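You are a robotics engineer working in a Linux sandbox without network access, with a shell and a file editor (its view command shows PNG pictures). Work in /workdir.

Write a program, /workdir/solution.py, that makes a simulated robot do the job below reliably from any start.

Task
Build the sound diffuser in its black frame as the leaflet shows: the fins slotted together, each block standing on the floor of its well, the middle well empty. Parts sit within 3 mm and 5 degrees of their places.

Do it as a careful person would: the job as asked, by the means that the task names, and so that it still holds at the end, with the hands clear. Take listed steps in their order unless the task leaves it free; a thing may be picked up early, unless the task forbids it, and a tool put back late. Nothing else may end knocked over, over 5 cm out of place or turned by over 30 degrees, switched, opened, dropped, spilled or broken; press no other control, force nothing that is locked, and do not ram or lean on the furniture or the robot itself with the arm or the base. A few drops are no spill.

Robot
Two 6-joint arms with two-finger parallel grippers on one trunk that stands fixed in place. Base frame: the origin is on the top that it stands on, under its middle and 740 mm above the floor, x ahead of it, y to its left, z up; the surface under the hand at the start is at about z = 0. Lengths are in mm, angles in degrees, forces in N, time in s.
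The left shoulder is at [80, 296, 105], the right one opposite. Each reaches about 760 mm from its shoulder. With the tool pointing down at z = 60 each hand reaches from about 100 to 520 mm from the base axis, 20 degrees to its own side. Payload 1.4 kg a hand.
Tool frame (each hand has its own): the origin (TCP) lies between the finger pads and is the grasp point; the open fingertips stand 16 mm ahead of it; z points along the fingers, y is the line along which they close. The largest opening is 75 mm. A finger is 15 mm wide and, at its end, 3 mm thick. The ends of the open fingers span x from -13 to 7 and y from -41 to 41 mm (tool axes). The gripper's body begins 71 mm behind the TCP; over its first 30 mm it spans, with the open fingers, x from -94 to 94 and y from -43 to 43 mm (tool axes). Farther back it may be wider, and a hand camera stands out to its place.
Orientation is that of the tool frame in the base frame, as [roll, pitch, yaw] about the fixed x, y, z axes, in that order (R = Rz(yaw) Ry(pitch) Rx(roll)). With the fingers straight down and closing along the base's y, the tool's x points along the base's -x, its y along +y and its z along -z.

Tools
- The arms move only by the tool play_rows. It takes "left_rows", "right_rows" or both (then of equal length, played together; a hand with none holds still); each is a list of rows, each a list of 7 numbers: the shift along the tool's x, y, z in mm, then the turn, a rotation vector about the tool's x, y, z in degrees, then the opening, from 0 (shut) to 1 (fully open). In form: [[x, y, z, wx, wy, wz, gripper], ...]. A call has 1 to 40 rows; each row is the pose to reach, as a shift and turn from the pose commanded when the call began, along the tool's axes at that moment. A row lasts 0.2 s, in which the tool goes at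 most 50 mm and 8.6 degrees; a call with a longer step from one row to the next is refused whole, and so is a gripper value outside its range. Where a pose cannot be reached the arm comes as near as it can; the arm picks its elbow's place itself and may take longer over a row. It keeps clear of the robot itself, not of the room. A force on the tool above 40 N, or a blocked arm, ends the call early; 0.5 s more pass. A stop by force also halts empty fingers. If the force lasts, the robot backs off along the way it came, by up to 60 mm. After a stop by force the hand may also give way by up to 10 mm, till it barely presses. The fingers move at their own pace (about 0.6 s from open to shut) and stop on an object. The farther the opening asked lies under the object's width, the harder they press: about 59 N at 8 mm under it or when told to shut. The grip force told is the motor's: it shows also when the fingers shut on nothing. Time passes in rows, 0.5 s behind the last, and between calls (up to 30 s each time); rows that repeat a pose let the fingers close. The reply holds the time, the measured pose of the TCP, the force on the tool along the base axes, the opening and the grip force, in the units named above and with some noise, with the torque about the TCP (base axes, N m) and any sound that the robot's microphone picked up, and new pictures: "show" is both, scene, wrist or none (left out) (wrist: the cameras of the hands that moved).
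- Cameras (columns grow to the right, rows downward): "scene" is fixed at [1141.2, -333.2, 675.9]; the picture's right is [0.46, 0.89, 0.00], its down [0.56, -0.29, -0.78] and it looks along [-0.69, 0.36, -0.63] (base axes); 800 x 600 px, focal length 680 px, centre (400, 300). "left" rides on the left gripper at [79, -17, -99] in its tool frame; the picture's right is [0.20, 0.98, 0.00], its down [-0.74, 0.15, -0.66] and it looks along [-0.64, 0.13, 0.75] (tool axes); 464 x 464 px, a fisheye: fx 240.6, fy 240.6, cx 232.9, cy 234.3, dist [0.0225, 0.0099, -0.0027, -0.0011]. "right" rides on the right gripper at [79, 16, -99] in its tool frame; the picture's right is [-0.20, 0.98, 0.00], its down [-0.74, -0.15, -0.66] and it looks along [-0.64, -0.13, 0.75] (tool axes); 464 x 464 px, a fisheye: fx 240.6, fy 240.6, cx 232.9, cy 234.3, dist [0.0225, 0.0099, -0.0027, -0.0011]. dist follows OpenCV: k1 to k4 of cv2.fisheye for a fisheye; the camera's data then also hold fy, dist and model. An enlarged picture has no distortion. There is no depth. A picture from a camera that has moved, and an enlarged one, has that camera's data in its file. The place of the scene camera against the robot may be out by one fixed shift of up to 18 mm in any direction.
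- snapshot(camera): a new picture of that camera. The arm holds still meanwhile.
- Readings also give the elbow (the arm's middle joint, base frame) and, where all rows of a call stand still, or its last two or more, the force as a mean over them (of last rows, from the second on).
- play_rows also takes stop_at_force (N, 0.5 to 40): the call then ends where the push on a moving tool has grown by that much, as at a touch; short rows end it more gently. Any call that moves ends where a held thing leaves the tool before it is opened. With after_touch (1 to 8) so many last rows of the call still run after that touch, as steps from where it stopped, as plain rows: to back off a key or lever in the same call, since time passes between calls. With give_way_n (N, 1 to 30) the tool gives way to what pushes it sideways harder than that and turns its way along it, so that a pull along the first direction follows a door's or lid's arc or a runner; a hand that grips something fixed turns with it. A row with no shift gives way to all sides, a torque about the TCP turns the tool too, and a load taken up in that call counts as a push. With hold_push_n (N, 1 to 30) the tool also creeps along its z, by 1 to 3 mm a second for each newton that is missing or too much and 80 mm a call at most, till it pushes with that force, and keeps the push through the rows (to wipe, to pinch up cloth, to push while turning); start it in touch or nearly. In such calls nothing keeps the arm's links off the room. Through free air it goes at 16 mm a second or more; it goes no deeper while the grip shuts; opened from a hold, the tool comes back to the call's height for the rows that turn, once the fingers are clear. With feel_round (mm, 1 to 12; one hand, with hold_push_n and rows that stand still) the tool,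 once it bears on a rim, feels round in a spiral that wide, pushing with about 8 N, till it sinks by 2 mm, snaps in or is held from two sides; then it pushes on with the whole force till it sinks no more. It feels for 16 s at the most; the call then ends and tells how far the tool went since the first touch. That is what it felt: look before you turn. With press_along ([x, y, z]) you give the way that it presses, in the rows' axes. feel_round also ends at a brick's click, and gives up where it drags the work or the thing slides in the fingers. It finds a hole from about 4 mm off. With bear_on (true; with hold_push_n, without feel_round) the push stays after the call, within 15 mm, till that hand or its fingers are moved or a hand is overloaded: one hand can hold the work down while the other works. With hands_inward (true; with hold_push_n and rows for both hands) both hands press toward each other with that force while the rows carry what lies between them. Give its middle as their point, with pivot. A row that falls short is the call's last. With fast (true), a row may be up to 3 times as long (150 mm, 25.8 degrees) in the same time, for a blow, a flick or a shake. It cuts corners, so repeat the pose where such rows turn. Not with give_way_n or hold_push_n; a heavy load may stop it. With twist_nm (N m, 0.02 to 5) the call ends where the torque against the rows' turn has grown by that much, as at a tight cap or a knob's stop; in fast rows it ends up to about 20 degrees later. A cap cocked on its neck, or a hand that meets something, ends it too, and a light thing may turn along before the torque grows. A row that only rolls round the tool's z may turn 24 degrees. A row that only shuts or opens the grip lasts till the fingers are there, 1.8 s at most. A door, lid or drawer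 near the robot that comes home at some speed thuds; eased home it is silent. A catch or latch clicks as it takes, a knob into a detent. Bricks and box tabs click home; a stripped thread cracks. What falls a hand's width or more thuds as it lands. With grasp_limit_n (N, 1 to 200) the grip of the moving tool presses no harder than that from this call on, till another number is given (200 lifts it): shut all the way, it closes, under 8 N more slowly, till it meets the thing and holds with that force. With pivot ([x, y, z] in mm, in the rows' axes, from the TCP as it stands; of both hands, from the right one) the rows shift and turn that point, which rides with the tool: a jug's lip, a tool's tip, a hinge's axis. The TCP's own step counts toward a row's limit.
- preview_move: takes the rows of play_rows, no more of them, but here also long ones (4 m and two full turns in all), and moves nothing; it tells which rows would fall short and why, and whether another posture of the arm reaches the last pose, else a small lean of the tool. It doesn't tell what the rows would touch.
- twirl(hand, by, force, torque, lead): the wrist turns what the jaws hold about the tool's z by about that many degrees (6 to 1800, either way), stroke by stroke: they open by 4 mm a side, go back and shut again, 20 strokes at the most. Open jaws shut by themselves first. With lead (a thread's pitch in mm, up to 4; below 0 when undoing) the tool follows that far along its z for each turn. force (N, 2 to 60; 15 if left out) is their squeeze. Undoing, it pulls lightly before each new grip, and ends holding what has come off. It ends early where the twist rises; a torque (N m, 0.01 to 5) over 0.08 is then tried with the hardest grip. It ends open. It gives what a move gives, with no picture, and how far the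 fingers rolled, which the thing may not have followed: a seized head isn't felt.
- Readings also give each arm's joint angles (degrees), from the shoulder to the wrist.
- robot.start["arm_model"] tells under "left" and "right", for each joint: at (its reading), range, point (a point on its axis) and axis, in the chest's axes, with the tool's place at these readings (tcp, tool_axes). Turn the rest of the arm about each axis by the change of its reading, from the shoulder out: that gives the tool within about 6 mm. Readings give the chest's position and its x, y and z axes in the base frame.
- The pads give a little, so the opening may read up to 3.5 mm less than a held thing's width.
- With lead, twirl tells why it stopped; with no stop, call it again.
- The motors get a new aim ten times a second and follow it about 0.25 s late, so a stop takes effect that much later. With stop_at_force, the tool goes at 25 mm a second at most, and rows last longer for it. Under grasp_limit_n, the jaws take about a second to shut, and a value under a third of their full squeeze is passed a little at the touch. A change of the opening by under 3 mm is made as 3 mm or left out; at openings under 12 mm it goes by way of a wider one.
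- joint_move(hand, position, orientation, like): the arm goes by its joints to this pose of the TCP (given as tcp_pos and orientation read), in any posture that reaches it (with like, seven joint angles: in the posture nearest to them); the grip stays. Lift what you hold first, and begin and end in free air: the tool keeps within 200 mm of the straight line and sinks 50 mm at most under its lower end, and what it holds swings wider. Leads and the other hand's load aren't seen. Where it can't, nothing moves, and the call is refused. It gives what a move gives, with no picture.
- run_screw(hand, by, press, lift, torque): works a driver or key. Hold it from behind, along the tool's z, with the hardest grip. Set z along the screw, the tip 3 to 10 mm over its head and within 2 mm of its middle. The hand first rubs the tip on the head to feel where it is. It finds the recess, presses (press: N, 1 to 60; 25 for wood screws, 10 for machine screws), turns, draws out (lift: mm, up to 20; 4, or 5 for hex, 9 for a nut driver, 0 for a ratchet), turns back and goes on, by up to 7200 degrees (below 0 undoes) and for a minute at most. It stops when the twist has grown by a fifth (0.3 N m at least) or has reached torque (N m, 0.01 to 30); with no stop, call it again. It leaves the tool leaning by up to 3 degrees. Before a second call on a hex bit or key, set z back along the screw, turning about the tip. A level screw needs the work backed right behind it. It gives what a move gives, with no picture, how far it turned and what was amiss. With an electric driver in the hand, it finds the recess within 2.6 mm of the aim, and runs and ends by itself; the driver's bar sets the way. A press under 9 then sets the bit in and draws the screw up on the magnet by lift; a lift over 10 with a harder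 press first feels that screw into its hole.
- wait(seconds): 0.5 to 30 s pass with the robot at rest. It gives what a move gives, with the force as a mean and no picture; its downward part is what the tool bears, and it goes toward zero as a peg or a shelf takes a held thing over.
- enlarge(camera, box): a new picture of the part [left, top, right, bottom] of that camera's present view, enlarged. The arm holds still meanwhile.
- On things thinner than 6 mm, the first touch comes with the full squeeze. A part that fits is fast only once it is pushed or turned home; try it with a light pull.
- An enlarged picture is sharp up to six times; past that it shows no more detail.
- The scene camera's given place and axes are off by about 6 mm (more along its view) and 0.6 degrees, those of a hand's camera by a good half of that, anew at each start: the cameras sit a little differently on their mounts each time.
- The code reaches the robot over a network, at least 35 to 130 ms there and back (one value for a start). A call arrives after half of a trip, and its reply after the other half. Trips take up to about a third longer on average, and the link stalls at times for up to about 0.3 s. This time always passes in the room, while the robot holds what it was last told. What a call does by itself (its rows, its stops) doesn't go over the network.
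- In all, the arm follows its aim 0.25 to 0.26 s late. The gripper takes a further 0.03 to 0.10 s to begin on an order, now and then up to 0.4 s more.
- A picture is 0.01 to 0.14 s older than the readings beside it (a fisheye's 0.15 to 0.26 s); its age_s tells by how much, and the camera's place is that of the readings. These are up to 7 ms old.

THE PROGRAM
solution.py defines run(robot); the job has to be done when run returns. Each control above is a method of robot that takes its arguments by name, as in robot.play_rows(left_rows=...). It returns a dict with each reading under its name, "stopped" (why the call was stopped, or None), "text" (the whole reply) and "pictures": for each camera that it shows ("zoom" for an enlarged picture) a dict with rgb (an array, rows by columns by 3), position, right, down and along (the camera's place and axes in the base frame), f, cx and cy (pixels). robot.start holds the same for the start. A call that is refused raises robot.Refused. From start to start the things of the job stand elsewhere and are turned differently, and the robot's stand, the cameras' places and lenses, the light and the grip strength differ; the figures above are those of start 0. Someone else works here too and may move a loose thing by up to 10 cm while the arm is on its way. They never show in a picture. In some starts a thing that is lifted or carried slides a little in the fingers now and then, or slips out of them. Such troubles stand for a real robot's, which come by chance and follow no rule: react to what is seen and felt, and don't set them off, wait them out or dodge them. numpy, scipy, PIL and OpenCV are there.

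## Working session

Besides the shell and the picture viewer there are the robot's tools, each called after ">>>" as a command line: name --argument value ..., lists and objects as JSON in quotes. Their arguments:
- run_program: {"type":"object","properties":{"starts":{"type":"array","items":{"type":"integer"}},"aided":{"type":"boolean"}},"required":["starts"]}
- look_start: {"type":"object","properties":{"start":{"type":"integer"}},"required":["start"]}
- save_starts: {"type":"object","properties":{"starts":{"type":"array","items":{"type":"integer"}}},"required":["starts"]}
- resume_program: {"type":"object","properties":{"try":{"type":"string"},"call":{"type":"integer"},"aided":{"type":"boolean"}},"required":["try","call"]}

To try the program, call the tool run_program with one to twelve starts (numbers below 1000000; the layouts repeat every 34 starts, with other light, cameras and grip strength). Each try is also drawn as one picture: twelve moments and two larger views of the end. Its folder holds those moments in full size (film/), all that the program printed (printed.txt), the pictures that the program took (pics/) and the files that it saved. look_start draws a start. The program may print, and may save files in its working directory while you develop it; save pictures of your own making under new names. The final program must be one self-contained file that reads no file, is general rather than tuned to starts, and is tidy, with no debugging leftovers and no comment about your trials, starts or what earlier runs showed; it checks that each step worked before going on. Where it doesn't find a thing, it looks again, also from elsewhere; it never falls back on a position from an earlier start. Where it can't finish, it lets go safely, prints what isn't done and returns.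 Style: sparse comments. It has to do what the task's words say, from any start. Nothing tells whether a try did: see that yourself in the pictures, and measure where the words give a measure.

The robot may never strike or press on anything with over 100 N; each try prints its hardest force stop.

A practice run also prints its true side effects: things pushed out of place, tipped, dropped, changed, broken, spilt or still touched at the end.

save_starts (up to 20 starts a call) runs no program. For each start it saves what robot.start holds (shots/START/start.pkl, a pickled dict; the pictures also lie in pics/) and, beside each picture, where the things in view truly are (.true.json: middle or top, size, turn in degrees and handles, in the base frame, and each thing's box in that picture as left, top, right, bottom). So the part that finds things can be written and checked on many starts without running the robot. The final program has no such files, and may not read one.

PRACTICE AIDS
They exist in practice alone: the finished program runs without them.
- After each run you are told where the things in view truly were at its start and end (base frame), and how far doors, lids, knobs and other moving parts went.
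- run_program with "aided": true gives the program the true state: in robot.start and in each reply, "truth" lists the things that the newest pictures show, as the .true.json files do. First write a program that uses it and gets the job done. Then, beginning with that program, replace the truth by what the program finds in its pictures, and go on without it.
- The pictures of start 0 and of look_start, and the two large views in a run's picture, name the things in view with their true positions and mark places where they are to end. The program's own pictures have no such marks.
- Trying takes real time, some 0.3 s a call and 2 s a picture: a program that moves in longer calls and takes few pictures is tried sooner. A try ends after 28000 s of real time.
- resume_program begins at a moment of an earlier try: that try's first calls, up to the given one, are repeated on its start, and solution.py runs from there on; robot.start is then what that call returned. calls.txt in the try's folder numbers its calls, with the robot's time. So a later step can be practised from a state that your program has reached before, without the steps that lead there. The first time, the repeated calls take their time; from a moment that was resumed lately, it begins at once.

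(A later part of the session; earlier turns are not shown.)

```bash
cd /workdir && cat src/arm.py src/find.py src/space.py
```

```text
MIRROR = np.diag([1.0, -1, 1, 1])
OPEN, FULL_SQUEEZE = 75.0, 200


class Trouble(Exception):
    """A step did not work."""


def read_pose(reply, hand='right'):
    return pose(Rotation.from_euler('xyz', reply[hand + '_orientation'], degrees=True).as_matrix(), reply[hand + '_tcp_pos'])


def moved(T, d):
    return pose(None, d) @ T


def turned(T, axis, degrees, point):
    return pose(None, point) @ pose(rot(axis, degrees)) @ pose(None, -np.asarray(point)) @ T


def apart(A, B):
    return np.linalg.norm(A[:3, 3] - B[:3, 3]), np.linalg.norm(rotvec(A[:3, :3].T @ B[:3, :3]))


def between(A, B, mm=8.0, degrees=4.0):
    """Poses on the straight way from A to B, without A."""
    w = rotvec(B[:3, :3] @ A[:3, :3].T)
    n = math.ceil(max(*np.array(apart(A, B)) / (mm, degrees), 0.1))
    return [pose(rot(w, k / n) @ A[:3, :3], A[:3, 3] + (B[:3, 3] - A[:3, 3]) * k / n) for k in range(1, n + 1)]


def sweep(a, b, mm=28.0, degrees=5.5):
    """Postures on the way by the joints from a to b, without a."""
    n = 1
    while True:
        way = [a + (b - a) * k / n for k in range(n + 1)]
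        poses = [chain(q)[0] for q in way]
        worst = np.max([np.array(apart(A, B)) / (mm, degrees) for A, B in zip(poses, poses[1:])])
        if worst <= 1:
            return way[1:]
        n = max(n + 1, int(n * worst))


def rows_for(start, poses, opening):
    steps = [inv(start) @ T for T in poses]
    return [[float(v) for v in (*S[:3, 3], *rotvec(S[:3, :3]), opening / OPEN)] for S in steps]


def within_reach(T):
    """The pose nearest to T, leaning outward and drawn in as far as the arm needs."""
    for _ in range(60):
        q, stretch = joints(T)
        out = rot(EZ, q[0]) @ EX
        if stretch < 6:
            T = moved(T, -6 * out)
        elif q[3] > 82:
            T = turned(T, np.cross(out, EZ), 2, T[:3, 3])
        else:
            break
    return T


def rise(T, height, step=15.0):
    """Poses from T straight up to that height, leaning as the arm needs."""
    lift = max(height - T[2, 3], 0)
    return [T] + [within_reach(moved(T, (0, 0, z))) for z in np.linspace(0, lift, 1 + math.ceil(lift / step))[1:]]


def easy(poses, stretch=10.0):
    """Whether the arm reaches these poses with something to spare."""
    return all(left > stretch and (q > LOW + 6).all() and (q < HIGH - 6).all() and cramp(T, q) > 12
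               for T, (q, left) in zip(poses, map(joints, poses)))


def park_left(robot):
    """Raise the idle left hand above everything on the table."""
    start = read_pose(robot.start, 'left')
    x, y, z = start[:3, 3]
    way = [joints(MIRROR @ start @ MIRROR)[0]]
    for p, tilt in (((min(x, 300), -y, z + 25), 10), ((300, -300, 320), 40), ((360, -320, 400), 55)):
        way += sweep(way[-1], joints(within_reach(pose(tool_axes(0, tilt), p)))[0])
    robot.play_rows(left_rows=rows_for(start, [MIRROR @ chain(q)[0] @ MIRROR for q in way[1:]], OPEN))


class Arm:
    """The right arm. Friction makes each joint trail its aim, so the aim leads by what was last found."""

    def __init__(self, robot, world):
        self.robot, self.world, self.reply = robot, world, robot.start
        self.aim, self.opening = world.q.copy(), OPEN
        self.lead = np.array([[-0.25, -0.9, -0.75, -0.5, -0.45, -0.33], [0.25, 0.9, 0.4, 0.7, 0.45, 0.33]])

    @property
    def place(self):
        return self.world.hand.place

    @property
    def load(self):
        return next((t for t in self.world.things if t.parent is self.world.hand), None)

    def outline(self):
        """Balls round the hand and its load, in the tool frame."""
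        load = [balls(apply(self.load.T, shell(self.load.kind)))] if self.load else []
        return np.vstack([hand_points(round(max(self.world.gap, self.opening)))] + load)

    def call(self, control, **arguments):
        try:
            self.reply = getattr(self.robot, control)(**arguments)
        except self.robot.Refused as refusal:
            raise Trouble(str(refusal))
        self.world.follow(read_pose(self.reply))
        self.world.gap = self.reply['right_finger_gap']
        return self.reply

    def anchor(self):
        """Give the arm an absolute aim where it stands, in free air."""
        T = self.world.reading
        angles = Rotation.from_matrix(T[:3, :3]).as_euler('xyz', degrees=True)
        aim = self.world.q.copy()
        self.call('joint_move', hand='right', position=T[:3, 3].tolist(), orientation=angles.tolist())
        self.aim = aim

    def play(self, aims, squeeze=FULL_SQUEEZE, **how):
        way = [self.aim]
        for q in aims:
            way += sweep(way[-1], q, 47, 8.2)
        while len(way) > 1:
            part, way = way[1:41], way[40:]
            rows = rows_for(chain(self.aim)[0], [chain(q)[0] for q in part], self.opening)
            reply = self.call('play_rows', right_rows=rows, grasp_limit_n=squeeze, **how)
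            if reply['stopped'] or 'right hand out of reach' in reply['text']:
                self.aim = self.world.q.copy()
                raise Trouble(reply['stopped'] or 'the arm fell short')
            self.aim = part[-1]

    def run(self, way, learn=0.2, **how):
        """Bring the readings through these postures."""
        aims, last = [], self.world.q
        slack, travel = np.clip(self.aim - last, *(1.4 * self.lead)), np.zeros(6)
        for q in way:
            step = np.where(np.abs(q - last) > 0.12, q - last, 0)
            travel = np.where(step * travel < 0, 0, travel) + step
            slack = np.where(step, self.lead[np.int32(step > 0), range(6)], slack)
            last = last + step
            aims.append(last + slack)
        for q in way[:-1]:
            self.world.pass_by(q)
        self.play(aims, **how)
        gain = learn * (np.abs(travel) > 1.5)
        self.lead[np.int32(travel > 0), range(6)] += gain * np.clip(last - self.world.q, -0.5, 0.5)

    def reaches(self, T):
        q = self.world.readings_for(T)
        return joints(T)[1] > 0 and (q > LOW).all() and (q < HIGH).all() and cramp(T, q) > 0

    def posture(self, T):
        if not self.reaches(T):
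            raise Trouble('a pose is out of reach')
        return self.world.readings_for(T)

    def line(self, *poses, mm=12.0, **how):
        way, last = [], self.place
        for T in poses:
            way, last = way + between(last, T, mm), T
        self.run([self.posture(T) for T in way], **how)

    def creep(self, T):
        """Go slowly to a pose near the end of the arm's reach, and lower the shoulder if the hand has stuck above it."""
        self.line(T, T, T, mm=3, learn=0)
        for _ in range(2):
            high = (self.place - T)[2, 3]
            if high > 2.5:
                step = np.eye(6)[1] * math.degrees(min(high - 1, 5) / math.dist(T[:2, 3], SHOULDER[:2]))
                self.play([self.aim + step * k for k in (0.33, 0.67, 1, 1)])

    def lift(self, mm):
        self.line(*rise(self.place, self.place[2, 3] + mm)[1:], mm=16, learn=0)

    def travel(self, goal, margin=16.0):
        """Go up, over and down again, as low as keeps the hand and its load clear of everything."""
        world, start, shape = self.world, self.place, self.outline()
        others = [t for t in world.things if t is not self.load]
        for least in (margin, margin / 2, 3):
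            for height in np.arange(min(start[2, 3], goal[2, 3]), 420, 15):
                up, down = rise(start, height), rise(goal, height)[::-1]
                if not all(map(self.reaches, up[1:] + down)):
                    break
                over = sweep(world.readings_for(up[-1]), world.readings_for(down[0]))
                poses = [world.base @ chain(q + world.basis @ world.errors)[0] for q in over]
                if room([up[-1]] + poses, shape, others) > least and min(map(cramp, poses, over)) > 5:
                    return self.run([self.posture(T) for T in up[1:]] + over + [self.posture(T) for T in down[1:]])
        raise Trouble('there is no free way')

    def grip(self, opening):
        self.opening = opening
        self.play([self.aim])
        return self.world.gap

    def look(self):
        self.play([self.aim], show='wrist')
        return self.world.view(self.reply['pictures']['right'])
BOX_EDGES = np.array([s for s in np.ndindex(3, 3, 3) if s.count(1) == 1]) - 1


def covered(view, bodies):
    """Which pixels show one of these bodies."""
    w, h = view.size // 3
    uv = (np.stack(np.meshgrid(np.arange(w), np.arange(h)), -1).reshape(-1, 2) + 0.5) * view.size / (w, h) - 0.5
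    hit = cast(view.T[:3, 3], view.rays(uv), bodies)[0][:, 0] >= 0
    mask = np.float32(hit | ~view.shows(uv, 0)).reshape(h, w)
    return cv2.resize(mask, tuple(view.size)) > 0.4


def likeness(view):
    """For each material, how likely each pixel shows it. Tones count from the table's, the bluest thing in sight."""
    tone = tones(view.rgb)
    lit = tone[tone[..., 0] > 3.8]
    tone = tone - np.median(lit[lit[:, 1] < np.percentile(lit[:, 1], 8) + 0.08], 0)
    odds = {m: np.exp(-0.5 * (((tone - t) / (0.38, 0.07 + 0.07 * t[1], 0.035 + 0.12 * abs(t[2]))) ** 2).sum(2))
            for m, t in TONE.items()}
    total = sum(odds.values()) + 0.01
    return {m: np.float32(odd / total) for m, odd in odds.items()}


def lookup(view, image, P):
    uv = np.rint(view.project(P)).astype(int)
    return image[np.clip(uv[..., 1], 0, image.shape[0] - 1), np.clip(uv[..., 0], 0, image.shape[1] - 1)]


def fill_score(view, like, axes, centres, half, band):
    """How well boxes with these axes and centres fill an outline of their colour."""
    points = BOX_EDGES[:, None] + (BOX_EDGES == 0)[:, None] * np.array([-0.75, -0.25, 0.25, 0.75])[:, None]
    outline = ((view.T[:3, 3] - centres)[:, None] @ axes * BOX_EDGES > half).sum(2) == 1
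    inner, outer = (lookup(view, like, centres[:, None, None] + (points * h) @ axes.swapaxes(1, 2)[:, None]).mean(2)
                    for h in (np.maximum(half - band, 0), half + band))
    return ((inner - 0.7 * outer) * outline).sum(1) / np.maximum(outline.sum(1), 1)


def spot(view, like, hidden, size, band, area):
    """Scores and poses on the table where a box of this size fills an outline of its colour."""
    half = np.array(size) / 2
    like = np.where(hidden, np.float32(0.4), like)
    centres = np.array([(x, y, half[2]) for x in np.arange(*area[:2], band) for y in np.arange(*area[2:], band)])
    centres = centres[view.shows(view.project(centres)) & (lookup(view, cv2.blur(like * ~hidden, (5, 5)), centres) > 0.35)]
    found = []
    for yaw in np.arange(0, 90 if size[0] == size[1] else 180, 90 / math.ceil(max(half[:2]) * 1.6 / band)):
        score = fill_score(view, like, rot(EZ, yaw)[None], centres, half, band)
        found += [(s, *c[:2], yaw) for s, c in zip(score, centres) if s > 0.25]
    best = []
    for f in sorted(found, reverse=True):
        if all(math.dist(f[1:3], b[1:3]) > max(min(half[:2]), 15) for b in best):
            best.append(f)
    return [(score, planar(x, y, yaw)) for score, x, y, yaw in best]


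def spot_tumbled(sights, size, area):
    """The score and pose of a box that may lie anyhow, from several views, each with the likeness of its colour."""
    rng, half = np.random.default_rng(0), np.array(size) / 2
    grid = np.mgrid[area[0]:area[1]:8, area[2]:area[3]:8, half.min():150:8].reshape(3, -1).T
    votes = sum(lookup(view, cv2.blur(like, (9, 9)), grid) for view, like in sights)
    centres = np.repeat(grid[np.argsort(-votes)[:300]], 12, 0)
    turns = Rotation.from_quat(rng.standard_normal((len(centres), 4)))
    for step in (10, 8, 6, 5, 4, 3, 2, 1.5, 1, 0):
        score = np.mean([fill_score(view, like, turns.as_matrix(), centres, half, max(step, 3.5)) for view, like in sights], 0)
        best = np.repeat(np.argsort(-score)[:100], 15)
        centres = centres[best] + rng.normal(0, step / 2, (len(best), 3))
        turns = Rotation.from_rotvec(rng.normal(0, step / 40, (len(best), 3))) * turns[best]
    return score.max(), pose(turns[0].as_matrix(), centres[0]) @ planar(0, 0, 0, -half[2])


def spot_leaflet(view, like):
    """The score and pose of the leaning leaflet, by the white border along its foot and up its sides."""
    lean = pose(rot(EX, -30))
    border = np.array([(x, 0, 0, 0, 0, 1) for x in range(-180, 181, 40)] + [(210 * s, 0, z, -s, 0, 0) for s in (-1, 1) for z in (15, 35, 55)])
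    feet = np.array([(x, y, 0) for x in range(400, 850, 6) for y in range(0, 300, 4)])
    best = []
    for yaw in range(-40, 41, 2):
        inner, outer = (lookup(view, like, feet[:, None] + apply(planar(0, 0, yaw) @ lean, border[:, :3] + d * border[:, 3:])) for d in (5, -6))
        score = (inner - outer).mean(1)
        best.append((score.max(), planar(*feet[score.argmax(), :2], yaw) @ lean))
    return max(best, key=lambda b: b[0])
def frame_bounds():
    x, y = FRAME_SIZE[0] / 2, FRAME_SIZE[1] / 2
    return [((-x, -y, 0), (x, y, FLOOR)), ((-x, -y, 0), (x, 12 - y, RIM)), ((-x, y - 12, 0), (x, y, RIM)),
            ((-x, -y, 0), (12 - x, y, RIM)), ((x - 12, -y, 0), (x, y, RIM))]


def extent(kind):
    corners = np.concatenate([s.corners for s in SHAPES[kind]])
    return corners.min(0), corners.max(0)


BOUNDS = {kind: np.array(frame_bounds() if kind == 'frame' else [extent(kind)]) for kind in SHAPES}
LEFT_ARM = np.eye(4), np.array([(-20, 235, 0), (135, 370, 400)])


@functools.cache
def hand_points(gap):
    """Balls (x, y, z, radius) in the tool frame that outline the fingers, the hand's body and the camera."""
    points = []
    for z in (16, 11, 5, -3, -10, -18, -26, -34, -42, -50, -58, -68):
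        back, thick = (np.interp(-z, (-16, -5, 18, 42, 58), v) for v in ((-5, -13, -23, -48, -94), (3, 5, 10, 18, 24)))
        points += [(x, s * y, z, 0) for x in np.linspace(back, 6, 3 - int(back / 20)) for y in (gap / 2, gap / 2 + thick) for s in (-1, 1)]
    points += [(x, y, z, 8) for x in np.linspace(-88, 2, 6) for y in np.linspace(-38, 38, 5) for z in (-76, -110, -150)
               if z == -76 or x in (-88, 2) or abs(y) == 38]
    points += [(*CAMERA, 18.5), (60, 12, -112, 12), (40, 8, -124, 12), (20, 4, -136, 12), (-44, 0, -175, 45)]
    return np.array(points, float)


@functools.cache
def shell(kind):
    """Points on the box round a thing."""
    low, high = extent(kind)
    grid = np.stack(np.meshgrid(*(np.linspace(a, b, 2 + int((b - a) / 14)) for a, b in zip(low, high))), -1).reshape(-1, 3)
    return grid[(np.isclose(grid, low) | np.isclose(grid, high)).any(1)]


def balls(points):
    return np.pad(points, ((0, 0), (0, 1)))


def swept(poses, shape):
    return np.vstack([np.column_stack([apply(T, shape[:, :3]), shape[:, 3]]) for T in poses] or [shape[:0]])


def room(poses, shape, things, table=True):
    """The least distance between a shape of balls, taken through these poses, and the things, the trunk or the table."""
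    cloud = swept(poses, shape)
    P, radius = cloud[:, :3], cloud[:, 3]
    least = (np.hypot(P[:, 0], P[:, 1]) - np.interp(P[:, 2], (45, 52, 95, 110), (46, 32, 32, 16)) - radius).min(initial=100)
    if table:
        least = (P[:, 2] - radius).min(initial=least)
    for T, (low, high) in [LEFT_ARM] + [(t.place, b) for t in things for b in BOUNDS[t.kind]]:
        over = np.abs(apply(inv(T), P) - (low + high) / 2) - (high - low) / 2
        least = (np.linalg.norm(np.maximum(over, 0), axis=1) + np.minimum(over.max(1), 0) - radius).min(initial=least)
    return least
```

```bash
cd /workdir && cat src/world.py src/shapes.py src/kin.py; cat tmp/devrun.py tmp/resume.sh
```

```text
def adjoint(T):
    return about(T[:3, 3]) @ np.kron(np.eye(2), T[:3, :3])


def planar(x, y, yaw=0.0, z=0.0):
    return pose(rot(EZ, yaw), (x, y, z))


def yaw_of(T):
    return math.degrees(math.atan2(T[1, 0], T[0, 0]))


def untwist(T):
    return np.r_[T[:3, 3], np.radians(rotvec(T[:3, :3]))]


def variances(mm, degrees):
    return np.r_[np.ones(3) * mm, np.ones(3) * np.radians(degrees)] ** 2


def level_sigmas(T, mm, degrees):
    """Sigmas, along its own axes, of a thing that may shift and turn on a level surface."""
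    up = np.rint(np.abs(T[2, :3]))
    return mm * (1 - up), degrees * up


def error_basis(q, play):
    """How far each joint truly stands from its reading: per offset, per give under weight and per backlash."""
    T, axes, points = chain(q)
    masses = [((points[1] + points[2]) / 2, 1.5), ((points[2] + points[3]) / 2, 1.0), (points[3], 0.45),
              (points[4], 0.4), (apply(T, (-44, 0, -100)), 0.7)]
    torque = [sum(m * np.cross(p - points[i], -0.00981 * EZ) @ axes[i] for p, m in masses[max(i - 1, 0):]) for i in range(6)]
    return np.hstack([np.eye(6), np.diag(torque)[:, 1:], np.diag(-play)[:, [0, 4]]])


class Thing:
    """Something rigid at T in its parent's frame, or in the base frame if it has none."""

    def __init__(self, kind, T, parent=None):
        self.kind, self.T, self.parent, self.slot = kind, T, parent, None

    @property
    def place(self):
        return self.T if self.parent is None else self.parent.place @ self.T

    def rides_on(self, other):
        return self is other or self.parent is not None and self.parent.rides_on(other)


class World:
    """A Kalman filter over the arm's errors, the hand camera's mount and the places of all things."""

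    WANDER = variances(1.1, 0.22)
    BIAS = 0.3

    def __init__(self, reading, mount):
        self.errors = np.r_[np.zeros(6), 0.03, 0.3, 0, 0, 0, 0.14, 0.07]
        self.P = np.diag(np.r_[0.01, 1.5, 2.5, 2, 1.5, 2, 0.1, 0.35, 0.5, 0.4, 0.4, 0.05, 0.05] ** 2)
        self.nodes, self.things, self.spare = [], [], []
        self.reading, self.gap = reading, 75.0
        self.q, self.play = joints(reading)[0], np.zeros(6)
        self.stand = self.add('stand', planar(*SHOULDER[:2]), None, (0, 0, 6), (0.7, 0.9, 0))
        self.flange = Thing('flange', reading, self.stand)
        self.hand = self.add('hand', np.eye(4), self.flange, 0.9, 0.18)
        self.camera = self.add('camera', mount, self.hand, (3, 3, 5), 0.3)
        self.follow(reading)

    def add(self, kind, T, parent, mm, degrees):
        thing = Thing(kind, T, parent)
        if not self.spare:
            self.spare.append(slice(len(self.P), len(self.P) + 6))
            self.P = np.pad(self.P, (0, 6))
        thing.slot = self.spare.pop()
        self.nodes.append(thing)
        if kind in SHAPES:
            self.things.append(thing)
        self.put(thing, T, parent, mm, degrees)
        return thing

    def remove(self, thing):
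        self.things.remove(thing)
        self.nodes.remove(thing)
        self.spare.append(thing.slot)

    def put(self, thing, T, parent, mm, degrees):
        """Give a thing a new place, with sigmas along its own axes."""
        thing.T, thing.parent = T, parent
        self.P[thing.slot] = self.P[:, thing.slot] = 0
        self.loosen(thing, mm, degrees)

    def leave(self, thing, T, mm, degrees):
        """The hand has left a thing on the table at T, so the thing shares the hand's error."""
        self.put(thing, T, None, 0, 0)
        share = np.diag(np.concatenate((mm, degrees)) > 0) @ adjoint(inv(T)) @ self.jacobian(self.hand)
        self.P[thing.slot] = share @ self.P
        self.P[:, thing.slot] = self.P @ share.T
        self.loosen(thing, mm, degrees)

    def loosen(self, thing, mm, degrees):
        self.P[thing.slot, thing.slot] += np.diag(variances(mm, degrees))

    def pass_by(self, q):
        self.play = np.clip(self.play + (q - self.q) / 0.14, -1, 1)
        self.q = q

    def follow(self, reading):
        """Take in a new reading of the tool's pose."""
        step = inv(self.reading) @ reading
        way = np.linalg.norm(step[:3, 3]) + 3 * np.linalg.norm(rotvec(step[:3, :3]))
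        keep, s = math.exp(-way / 200 - 0.05 * min(way / 3, 1)), self.hand.slot
        self.hand.T = twist(keep * untwist(self.hand.T))
        self.P[s] *= keep
        self.P[:, s] *= keep
        self.P[s, s] += (1 - keep ** 2) * np.diag(self.WANDER)
        self.reading = reading
        self.pass_by(joints(reading)[0])
        self.basis = error_basis(self.q, self.play)
        self.place_flange()

    def place_flange(self):
        T, axes, points = chain(self.q + self.basis @ self.errors)
        self.base = self.stand.T @ planar(*-SHOULDER[:2])
        self.flange.T = planar(*-SHOULDER[:2]) @ T
        self.arm_jacobian = adjoint(self.base) @ np.radians(np.vstack([np.cross(points, axes).T, axes.T])) @ self.basis

    def readings_for(self, T):
        """The joint readings at which the tool truly stands at T, with the backlash as it lies now."""
        keep = math.exp(-np.linalg.norm(T[:3, 3] - self.hand.place[:3, 3]) / 200)
        q = true = joints(inv(self.base) @ T @ twist(-keep * untwist(self.hand.T)))[0]
        for _ in range(2):
            q = true - error_basis(q, self.play) @ self.errors
        return q

    def jacobian(self, thing):
        J = np.zeros((6, len(self.P)))
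        while thing is not None:
            if thing is self.flange:
                J[:, :len(self.errors)] = self.arm_jacobian
            else:
                J[:, thing.slot] = adjoint(thing.place)
            thing = thing.parent
        return J

    def shift(self, x):
        self.errors = self.errors + x[:len(self.errors)]
        for node in self.nodes:
            node.T = node.T @ twist(x[node.slot])
        self.place_flange()

    def view(self, pic):
        view = View(pic)
        view.T = self.camera.place
        return view

    def bodies(self, things=None):
        return [(t.place, SHAPES[t.kind], MATERIAL[t.kind]) for t in (self.things if things is None else things)] + [
            (self.hand.place, hand_solids(self.gap, 1.0), 'hand')]

    def noise(self, view, T, solids):
        """What it does to a fit that a body's edges all lie a part of a pixel off."""
        corners = apply(T, np.concatenate([s.corners for s in solids]))
        ray = corners.mean(0) - view.T[:3, 3]
        far, size = np.linalg.norm(ray), np.linalg.norm(corners.std(0))
        mm = self.BIAS * far / view.f
        axes = np.linalg.svd(ray[None])[2].T
        return spread(pose(axes, corners.mean(0)), (mm * far / size, mm, mm), math.degrees(mm / size))

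    def fit(self, view, thing, doubt=None):
        """Fit a thing, with what rides on it, to the picture. The belief stays as it is.

        A doubt is how far the thing may have moved: mm and degrees along its own axes or, as plain numbers, on the level."""
        view.T = self.camera.place
        if doubt and np.isscalar(doubt[0]):
            doubt = level_sigmas(thing.place, *doubt)
        if thing is self.hand:
            bodies, moving = [(thing.place, tip_solids(self.gap), 'black')], [0]
        else:
            bodies = self.bodies()
            moving = [i for i, t in enumerate(self.things) if t.rides_on(thing)]
        H = self.jacobian(thing) - self.jacobian(self.camera)
        noise = self.noise(view, *bodies[moving[0]][:2])
        S = H @ self.P @ H.T + noise
        if doubt is not None:
            S = S + spread(thing.place, *doubt)
        fit = Fit(view, bodies, moving, S)
        fit.thing, fit.noise, fit.doubt = thing, noise, doubt
        return fit

    def believe(self, fit):
        thing, I = fit.thing, np.eye(6)
        if fit.doubt is not None:
            self.loosen(thing, *fit.doubt)
        seen = inv(self.camera.place) @ fit.D @ thing.place
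        blur = adjoint(fit.D @ thing.place).T @ np.linalg.inv(I + fit.info @ fit.noise)
        info, pull = blur @ fit.info @ adjoint(fit.D @ thing.place), blur @ fit.pull
        done = np.zeros(len(self.P))
        for _ in range(4):
            H = adjoint(inv(thing.place)) @ (self.jacobian(thing) - self.jacobian(self.camera))
            gain = self.P @ H.T @ np.linalg.inv(I + info @ H @ self.P @ H.T)
            miss = untwist(inv(thing.place) @ self.camera.place @ seen)
            step = gain @ (pull + info @ (miss + H @ done)) - done
            self.shift(step)
            done += step
        self.P = self.P - gain @ info @ H @ self.P
        self.P = (self.P + self.P.T) / 2

    def best_fit(self, view, thing, doubt=None, gain=0.03):
        """The doubt counts only if it makes the fit better by the gain."""
        fits = [self.fit(view, thing)] + ([self.fit(view, thing, doubt)] if doubt else [])
        return max(fits, key=lambda f: f.quality - gain * bool(f.doubt))

    def accept(self, view, fit, least):
        if fit.quality > least:
            self.believe(fit)
        view.T = self.camera.place
        return fit.quality > least

    def observe(self, view, thing, least=0.25, doubt=None, gain=0.03):
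        return self.accept(view, self.best_fit(view, thing, doubt, gain), least)

    def seek(self, view, thing, guesses, least, doubt=None):
        """Take in a thing that stands near one of these places in its parent's frame."""
        old, fits = thing.T, []
        for thing.T in guesses:
            fits.append((self.fit(view, thing, doubt), thing.T))
        fit, T = max(fits, key=lambda f: f[0].quality)
        thing.T = T if fit.quality > least else old
        # A guess comes from the picture, so it must tell nothing about the arm.
        fit.doubt = doubt and tuple(5 * np.array(d) for d in fit.doubt)
        return self.accept(view, fit, least)
PITCH, FLOOR, RIM, FIN_HEIGHT, BLOCK = 41.0, 18.0, 36.0, 34.0, 36.0
FRAME_SIZE = (225.0, 143.0)
RACK_SIZE = (100.0, 230.0)
RACK_FLOOR, RACK_TOP = 5.0, 14.0
HEIGHT = {'maple': 50.0, 'bamboo': 68.0, 'padauk': 86.0, 'walnut': 104.0}
LENGTH = {'long': 210.0, 'short': 128.0}
TONE = {'table': (0, 0, 0), 'black': (-0.75, 0.27, -0.01), 'fin': (-0.23, 0.84, 0.07), 'maple': (0.2, 0.53, 0.04),
        'bamboo': (-0.25, 1.37, 0.26), 'padauk': (-0.55, 1.35, -0.23), 'walnut': (-0.78, 0.8, -0.03),
        'paper': (0.45, 0.3, 0.0)}
MATERIALS = list(TONE) + ['hand']


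class Solid:
    """A convex body: its corners, its face planes (n.p <= d) and its edges."""

    def __init__(self, corners):
        self.corners = np.array(corners, float)
        eq = np.unique(np.round(ConvexHull(self.corners).equations, 6), axis=0)
        self.n, self.d = eq[:, :3], -eq[:, 3]
        on = (np.abs(self.corners @ self.n.T - self.d) < 1e-3).astype(int)
        i, j = np.nonzero(np.triu(on @ on.T >= 2, 1))
        self.edges = np.stack([self.corners[i], self.corners[j]], 1)


def box(xs, ys, zs):
    return Solid([(x, y, z) for x in xs for y in ys for z in zs])


def tooth(a, b, foot, end, across, along_x=True, cut=(1.5, 1.5)):
    """A strip from a to b whose free end has chamfered corners."""
    back = math.copysign(1, foot - end)
    outline = {(a, foot), (b, foot), (a, end + back * cut[0]), (a + cut[0], end),
               (b, end + back * cut[1]), (b - cut[1], end)}
    return Solid([(u, v, z) if along_x else (v, u, z) for u, z in outline for v in across])


def spans(half, wells, slot=4.5):
    """The stretches between the slots of a row of wells."""
    cuts = [(i - (wells - 2) / 2) * PITCH for i in range(wells - 1)]
    return list(zip([-half] + [c + slot / 2 for c in cuts], [c - slot / 2 for c in cuts] + [half]))


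def frame_solids():
    x, y = FRAME_SIZE[0] / 2, FRAME_SIZE[1] / 2
    solids = [box((-x, x), (-y, y), (0, FLOOR))]
    for s in (-1, 1):
        solids += [box((-x, x), (s * (y - 7), s * y), (FLOOR, RIM)), box((s * (x - 7), s * x), (7 - y, y - 7), (FLOOR, RIM))]
        solids += [tooth(a, b, FLOOR, RIM, (s * (y - 12), s * (y - 7))) for a, b in spans(x - 7, 5)]
        solids += [tooth(a, b, FLOOR, RIM, (s * (x - 12), s * (x - 7)), False) for a, b in spans(y - 12, 3)]
    return solids


def fin_solids(kind):
    half, mid = LENGTH[kind] / 2, FIN_HEIGHT / 2
    wells, spine, end = (5, 0, FIN_HEIGHT) if kind == 'long' else (3, FIN_HEIGHT, 0)
    return [box((-half, half), (-2, 2), (spine, mid))] + [tooth(a, b, mid, end, (-2, 2)) for a, b in spans(half, wells)]


RACK_SLOTS = [(k - 2.5) * 38.0 for k in range(6)]


def rack_solids():
    x, y = RACK_SIZE[0] / 2, RACK_SIZE[1] / 2
    bars = zip([-y] + [s + 2.5 for s in RACK_SLOTS], [s - 2.5 for s in RACK_SLOTS] + [y])
    return [box((-x, x), (-y, y), (0, RACK_FLOOR))] + [box((-x, x), ys, (RACK_FLOOR, RACK_TOP)) for ys in bars]


def hand_solids(gap, grow=0.0):
    """Fingers and body in the tool frame."""
    solids = [box((-96 - grow, 10 + grow), (-46 - grow, 46 + grow), (-170, -66 + grow))]
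    for s in (-1, 1):
        for levels in (((16, -5, 3), (5, -13, 5), (-18, -23, 10)), ((-18, -23, 10), (-42, -48, 18)),
                       ((-42, -48, 18), (-58, -94, 24), (-71, -94, 24))):
            solids.append(Solid([(x, s * y, z + grow * (z > 10)) for z, back, thick in levels
                                 for x in (back - grow, 7 + grow) for y in (gap / 2 - grow, gap / 2 + thick + grow)]))
    return solids


def tip_solids(gap):
    return [Solid([(x, s * (gap / 2 + y), z) for z, back, thick in ((16, -5, 2.75), (-6, -24, 6.65))
                   for x in (back, 6) for y in (0, thick)]) for s in (-1, 1)]


SHAPES = {'frame': frame_solids(), 'rack': rack_solids(), 'long': fin_solids('long'), 'short': fin_solids('short'),
          'leaflet': [box((-210, 210), (0, 4), (0, 297))], **{kind: [box((-18, 18), (-18, 18), (0, h))] for kind, h in HEIGHT.items()}}
MATERIAL = {'frame': 'black', 'rack': 'fin', 'long': 'fin', 'short': 'fin', 'leaflet': 'paper', **{kind: kind for kind in HEIGHT}}
import collections
import contextlib
import functools
import itertools
import math

import cv2
import numpy as np
from scipy.spatial import ConvexHull
from scipy.spatial.transform import Rotation

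EX, EY, EZ = np.eye(3)


def rot(axis, degrees):
    return cv2.Rodrigues(np.asarray(axis, float) * math.radians(degrees))[0]


def pose(R=None, p=(0, 0, 0)):
    T = np.eye(4)
    if R is not None:
        T[:3, :3] = R
    T[:3, 3] = p
    return T


def inv(T):
    return pose(T[:3, :3].T, -T[:3, :3].T @ T[:3, 3])


def apply(T, P):
    return np.asarray(P, float) @ T[:3, :3].T + T[:3, 3]


def rotvec(R):
    return np.degrees(Rotation.from_matrix(R).as_rotvec())


def tool_axes(heading, tilt):
    """Fingers leaning by tilt from straight down toward heading, closing on a level line."""
    return rot(EZ, heading) @ rot(EY, -tilt) @ np.diag([-1.0, 1.0, -1.0])


SHOULDER, CAMERA = np.array([60.0, -300, 105]), (79.0, 16.0, -99.0)
LOW = np.array([-148, -88, 14, -88, 2, -118.0])
HIGH = np.array([173, 118, 170, 88, 178, 118.0])


def joints(T):
    """The right arm's joint angles for a tool pose, and the stretch (mm) left in it."""
    x, z = T[:3, 0], T[:3, 2]
    w = T[:3, 3] - 166.3 * z - 44 * x - SHOULDER
    az = math.atan2(w[1], w[0])
    er = np.array([math.cos(az), math.sin(az), 0])
    et = np.array([-er[1], er[0], 0])
    lean = math.atan2(z @ er, -z[2])
    r = math.hypot(w[0], w[1]) - 20 - 74 * math.sin(lean)
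    h = w[2] + 74 * math.cos(lean)
    d = math.hypot(r, h)
    a, b = 264.0, 252.24
    bend = math.acos(np.clip((d * d - a * a - b * b) / (2 * a * b), -1, 1))
    q2 = math.degrees(math.atan2(r, h) - math.atan2(b * math.sin(bend), a + b * math.cos(bend)))
    q3 = math.degrees(bend) + 13.76
    q4 = 180 - math.degrees(lean) - q2 - q3
    q5 = 90 - math.degrees(math.asin(np.clip(z @ et, -1, 1)))
    x0 = -(math.cos(lean) * er + math.sin(lean) * EZ)
    q6 = math.degrees(math.atan2(np.cross(x0, x) @ z, x0 @ x))
    return np.array([math.degrees(az), q2, q3, q4, q5, q6]), a + b - d


def cramp(T, q):
    """How far the hand and its camera are from meeting the arm's own shoulder."""
    out = rot(EZ, q[0]) @ EX
    upper = math.sin(math.radians(q[1])) * out + math.cos(math.radians(q[1])) * EZ
    camera = apply(T, CAMERA) - SHOULDER - 20 * out
    radius = math.dist(T[:2, 3], SHOULDER[:2])
    return min(np.linalg.norm(camera - max(camera @ upper, 0) * upper) - 67, radius - 120, max(3 * (145 - q[2]), radius - 190))


def chain(q):
    """The right arm at these angles: the tool's pose, and each joint's axis and a point on it."""
    points = np.array([(60, -300, 64), (80, -300, 105), (80, -300, 369), (325, -300, 429), (325, -300, 355), (325, -300, 355.0)])
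    axes = np.array([EZ, EY, EY, EY, -EX, -EZ])
    T = np.eye(4)
    for i, turn in enumerate(np.asarray(q) - (0, 0, 90, 90, 90, 0)):
        points[i], axes[i] = apply(T, points[i]), T[:3, :3] @ axes[i]
        T = pose(None, points[i]) @ pose(rot(axes[i], turn)) @ pose(None, -points[i]) @ T
    return T @ pose(tool_axes(0, 0), (281, -300, 188.7)), axes, points

import pickle,time,traceback,os
np.set_printoptions(precision=2,suppress=True,linewidth=200)
_log=open('log.txt','w',buffering=1)
_print=print
def log(*a): _print(*a,file=_log)
def draw(view,bodies,name,sc=2):
    e=Edges(view,bodies,range(len(bodies)-1),3,4) if len(bodies)>1 else None
    im=(255*(view.rgb[:,:,::-1]/255.)**.75).astype(np.uint8);im=cv2.resize(im,None,fx=sc,fy=sc,interpolation=cv2.INTER_CUBIC)
    if e and len(e.P):
        for u,k in zip(e.uv,e.nearest(np.zeros(len(e.P)),1.2)[1]): cv2.circle(im,tuple(np.int32(((u+.5)*sc-.5)*16)),16,(0,255,0) if k>.25 else (0,0,255),-1,cv2.LINE_AA,4)
    cv2.imwrite(name+'.jpg',im)
_rec=open('replies.pkl','wb')
def record(n,name,k,r):
    r=dict(r);r['pictures']={c:{**p,'rgb':cv2.imencode('.png',np.asarray(p['rgb'],np.uint8))[1]} for c,p in (r.get('pictures') or {}).items() if c!='left'}
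    pickle.dump((n,name,k,r),_rec);_rec.flush()
def where(e): return ' '.join(f'{f.name}:{f.lineno}' for f in traceback.extract_tb(e.__traceback__)[-5:])
class Counter:
    """counts calls, logs them"""
    def __init__(s,robot,n=0): s.robot,s.n,s.start,s.Refused=robot,n,robot.start,robot.Refused;s.last=robot.start;record(n,'start',{},robot.start)
    def __getattr__(s,name):
        def call(**k):
            flush()
            r=getattr(s.robot,name)(**k);s.n+=1;_N[0]=s.n;s.last=r;record(s.n,name,k,r)
            if 'show' not in k and 'right_ft_force' in r:
                log(f"#{s.n} t{r.get('t',0):.0f} {name} {len(k.get('right_rows',[]))} {[(a,b) for a,b in k.items() if 'rows' not in a and b!=200] or ''} F",np.array(r['right_ft_force']),'gap',r['right_finger_gap'],r['right_gripper_force'],r['stopped'] or '',*[l for l in r['text'].split('\n') if 'sound' in l.lower() or 'heard' in l.lower()])
            return r
        return call
_pending=[];_J=[]
def flush():
    while _pending:
        n,v,w=_pending.pop();v.T=w.camera.place
        if DRAW: draw(v,w.bodies(),f'v{n:03d}')
DRAW=True
import collections
_look=Arm.look
def look(self):
    v=_look(self);_pending.append((self.robot.n,v,self.world));log(f'#{self.robot.n} look at',self.place[:3,3]);return v
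Arm.look=look
_fit=World.fit
def fit(self,view,thing,*a,**k):
    f=_fit(self,view,thing,*a,**k)
    log(f'     fit {thing.kind}{"?" if f.doubt else ""} q{f.quality:.2f} n{f.count}',apply(f.D,thing.place[:3,3])-thing.place[:3,3],rotvec(f.D[:3,:3]));return f
World.fit=fit
_line=Arm.line
def line(self,*poses,**k):
    ok=_line(self,*poses,**k);log('     line to',poses[-1][:3,3],'miss',self.place[:3,3]-poses[-1][:3,3],rotvec(self.place[:3,:3]@poses[-1][:3,:3].T));return ok
Arm.line=line
def save(job,name=''):
    flush();r=job.arm.robot;job.arm.robot=None
    state={k:([] if k=='sights' else v) for k,v in job.__dict__.items()}
    def plain(o,seen):
        if isinstance(o,tuple): return tuple(plain(v,seen) for v in o)
        if isinstance(o,(Thing,World,Arm,View)):
            if id(o) not in seen: seen[id(o)]=d={'__c':type(o).__name__};d.update({k:plain(v,seen) for k,v in o.__dict__.items()})
            return seen[id(o)]
        if isinstance(o,list): return [plain(v,seen) for v in o]
        if isinstance(o,dict): return {k:plain(v,seen) for k,v in o.items()}
        return o
    pickle.dump(plain(state,{}),open(f'state{r.n:03d}.pkl','wb'));job.arm.robot=r;log(f'=== saved {r.n} {name}')
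def load(robot,path):
    def build(o,seen):
        if isinstance(o,dict) and '__c' in o:
            if id(o) not in seen:
                seen[id(o)]=x=object.__new__(globals()[o['__c']]);x.__dict__.update({k:build(v,seen) for k,v in o.items() if k!='__c'})
            return seen[id(o)]
        if isinstance(o,(list,tuple)): return type(o)([build(v,seen) for v in o])
        if isinstance(o,dict): return {k:build(v,seen) for k,v in o.items()}
        return o
    job=object.__new__(Job);job.__dict__.update(build(pickle.load(open('/workdir/runs/'+path,'rb')),{}))
    job.sights=[];job.arm.robot=Counter(robot,int(path[-7:-4]));return job
_run=run
def main(robot): _run(Counter(robot))
def run(robot):
    t=time.time()
    try: main(robot)
    except Exception as e: log('!!! END',repr(e),where(e));print('END',repr(e),where(e))
    flush();log('real',time.time()-t,'cpu',time.process_time())
_watch=Job.watch
def rel(job,fin):
    if not job.empty_seats(): return
    D=inv(job.frame.place@job.empty_seats()[0][1])@fin.place
    if fin.kind in LENGTH:
        h=LENGTH[fin.kind]/2;log('   REL near',apply(D,(-h,0,0))+(h,0,0),'far',apply(D,(h,0,0))-(h,0,0),'roll',rotvec(D[:3,:3])[0].round(2))
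    else:
        log('   REL',D[:3,3],min((rotvec((D@q)[:3,:3]) for q in QUARTERS),key=np.linalg.norm))
def watch(self,thing,*a):
    r=_watch(self,thing,*a);rel(self,thing);return r
Job.watch=watch
def traced(name,keep=False):
    f=getattr(Job,name)
    def g(self,*a,**k):
        log(f'=== {name}',*[x if isinstance(x,str) else (x.kind,x.place[:3,3]) if isinstance(x,Thing) else x[:3,3] for x in a if isinstance(x,(str,Thing)) or getattr(x,'shape',0)==(4,4)])
        r=f(self,*a,**k)
        if keep: save(self,keep)
        return r
    setattr(Job,name,g)
for _n in ('fill_well','fill_grooves','set_aside','move_frame','put_down','put_block','stand_fin','grip_middle','draw_fin','push_home','dig_out'): traced(_n)
traced('release','in')
_survey=Job.survey
def survey(self):
    _survey(self);log('=== survey missing',[k for k in [*LENGTH,*HEIGHT] for _ in range(self.missing(k))],'not upright',[(t.kind,t.place[:3,3]) for t in self.world.things if t.place[2,2]<.8],'frame',self.frame.place[:2,3]);save(self,'survey')
Job.survey=survey
_creep=Arm.creep
def creep(self,*P):
    _creep(self,*P);T=P[-1];log('     crept miss',self.place[:3,3]-T[:3,3],rotvec(self.place[:3,:3]@T[:3,:3].T),'stretch',round(joints(T)[1],1))
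Arm.creep=creep
_seek=World.seek
def seek(self,view,thing,guesses,*a,**k):
    World.fit=quiet;_q.clear();old=thing.T
    try: ok=_seek(self,view,thing,guesses,*a,**k)
    finally: World.fit=fit
    log(f'     seek {thing.kind} {ok}',' '.join(f'{100*q:.0f}' for q in _q),'from',old[:3,3],'to',thing.T[:3,3],rotvec(thing.T[:3,:3]));return ok
_q=[]
def quiet(self,*a,**k):
    f=_fit(self,*a,**k);_q.append(f.quality);return f
World.seek=seek
def truth_of(r,word): return [(np.round(t['centre']),t.get('turn',t.get('yaw'))) for t in (r.get('truth') or []) if word in t['name']]
_recover=Job.recover
def recover(self):
    save(self,'trouble');self.arm.robot.snapshot(camera='scene');_recover(self)
Job.recover=recover
def print(*a):
    import sys
    e=sys.exc_info()[1]
    if e: log('!!! TROUBLE',repr(e),where(e));_print(_N[0],str(a[0])[:70])
    else: log('===',*a);_print(*a)
_N=[0]
traced('find_stray')
#!/bin/bash
# resume.sh RUN CALL 'step expression (uses job)' [seats left at which to stop]
cd /workdir
cat > tmp/res.py <<F


def main(robot):
    job=load(robot,'$1/state$(printf %03d $2).pkl')
    rel_=Job.release
    def release(self,*a):
        rel_(self,*a)
        if len(self.empty_seats())<=${4:--1}: self.arm.travel(LOOKOUTS[0]);raise RuntimeError('enough')
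    Job.release=release
    def step():
        $3
    job.finish(step);print('left',len(job.empty_seats()))
F
./build.sh tmp/devrun.py tmp/res.py
```

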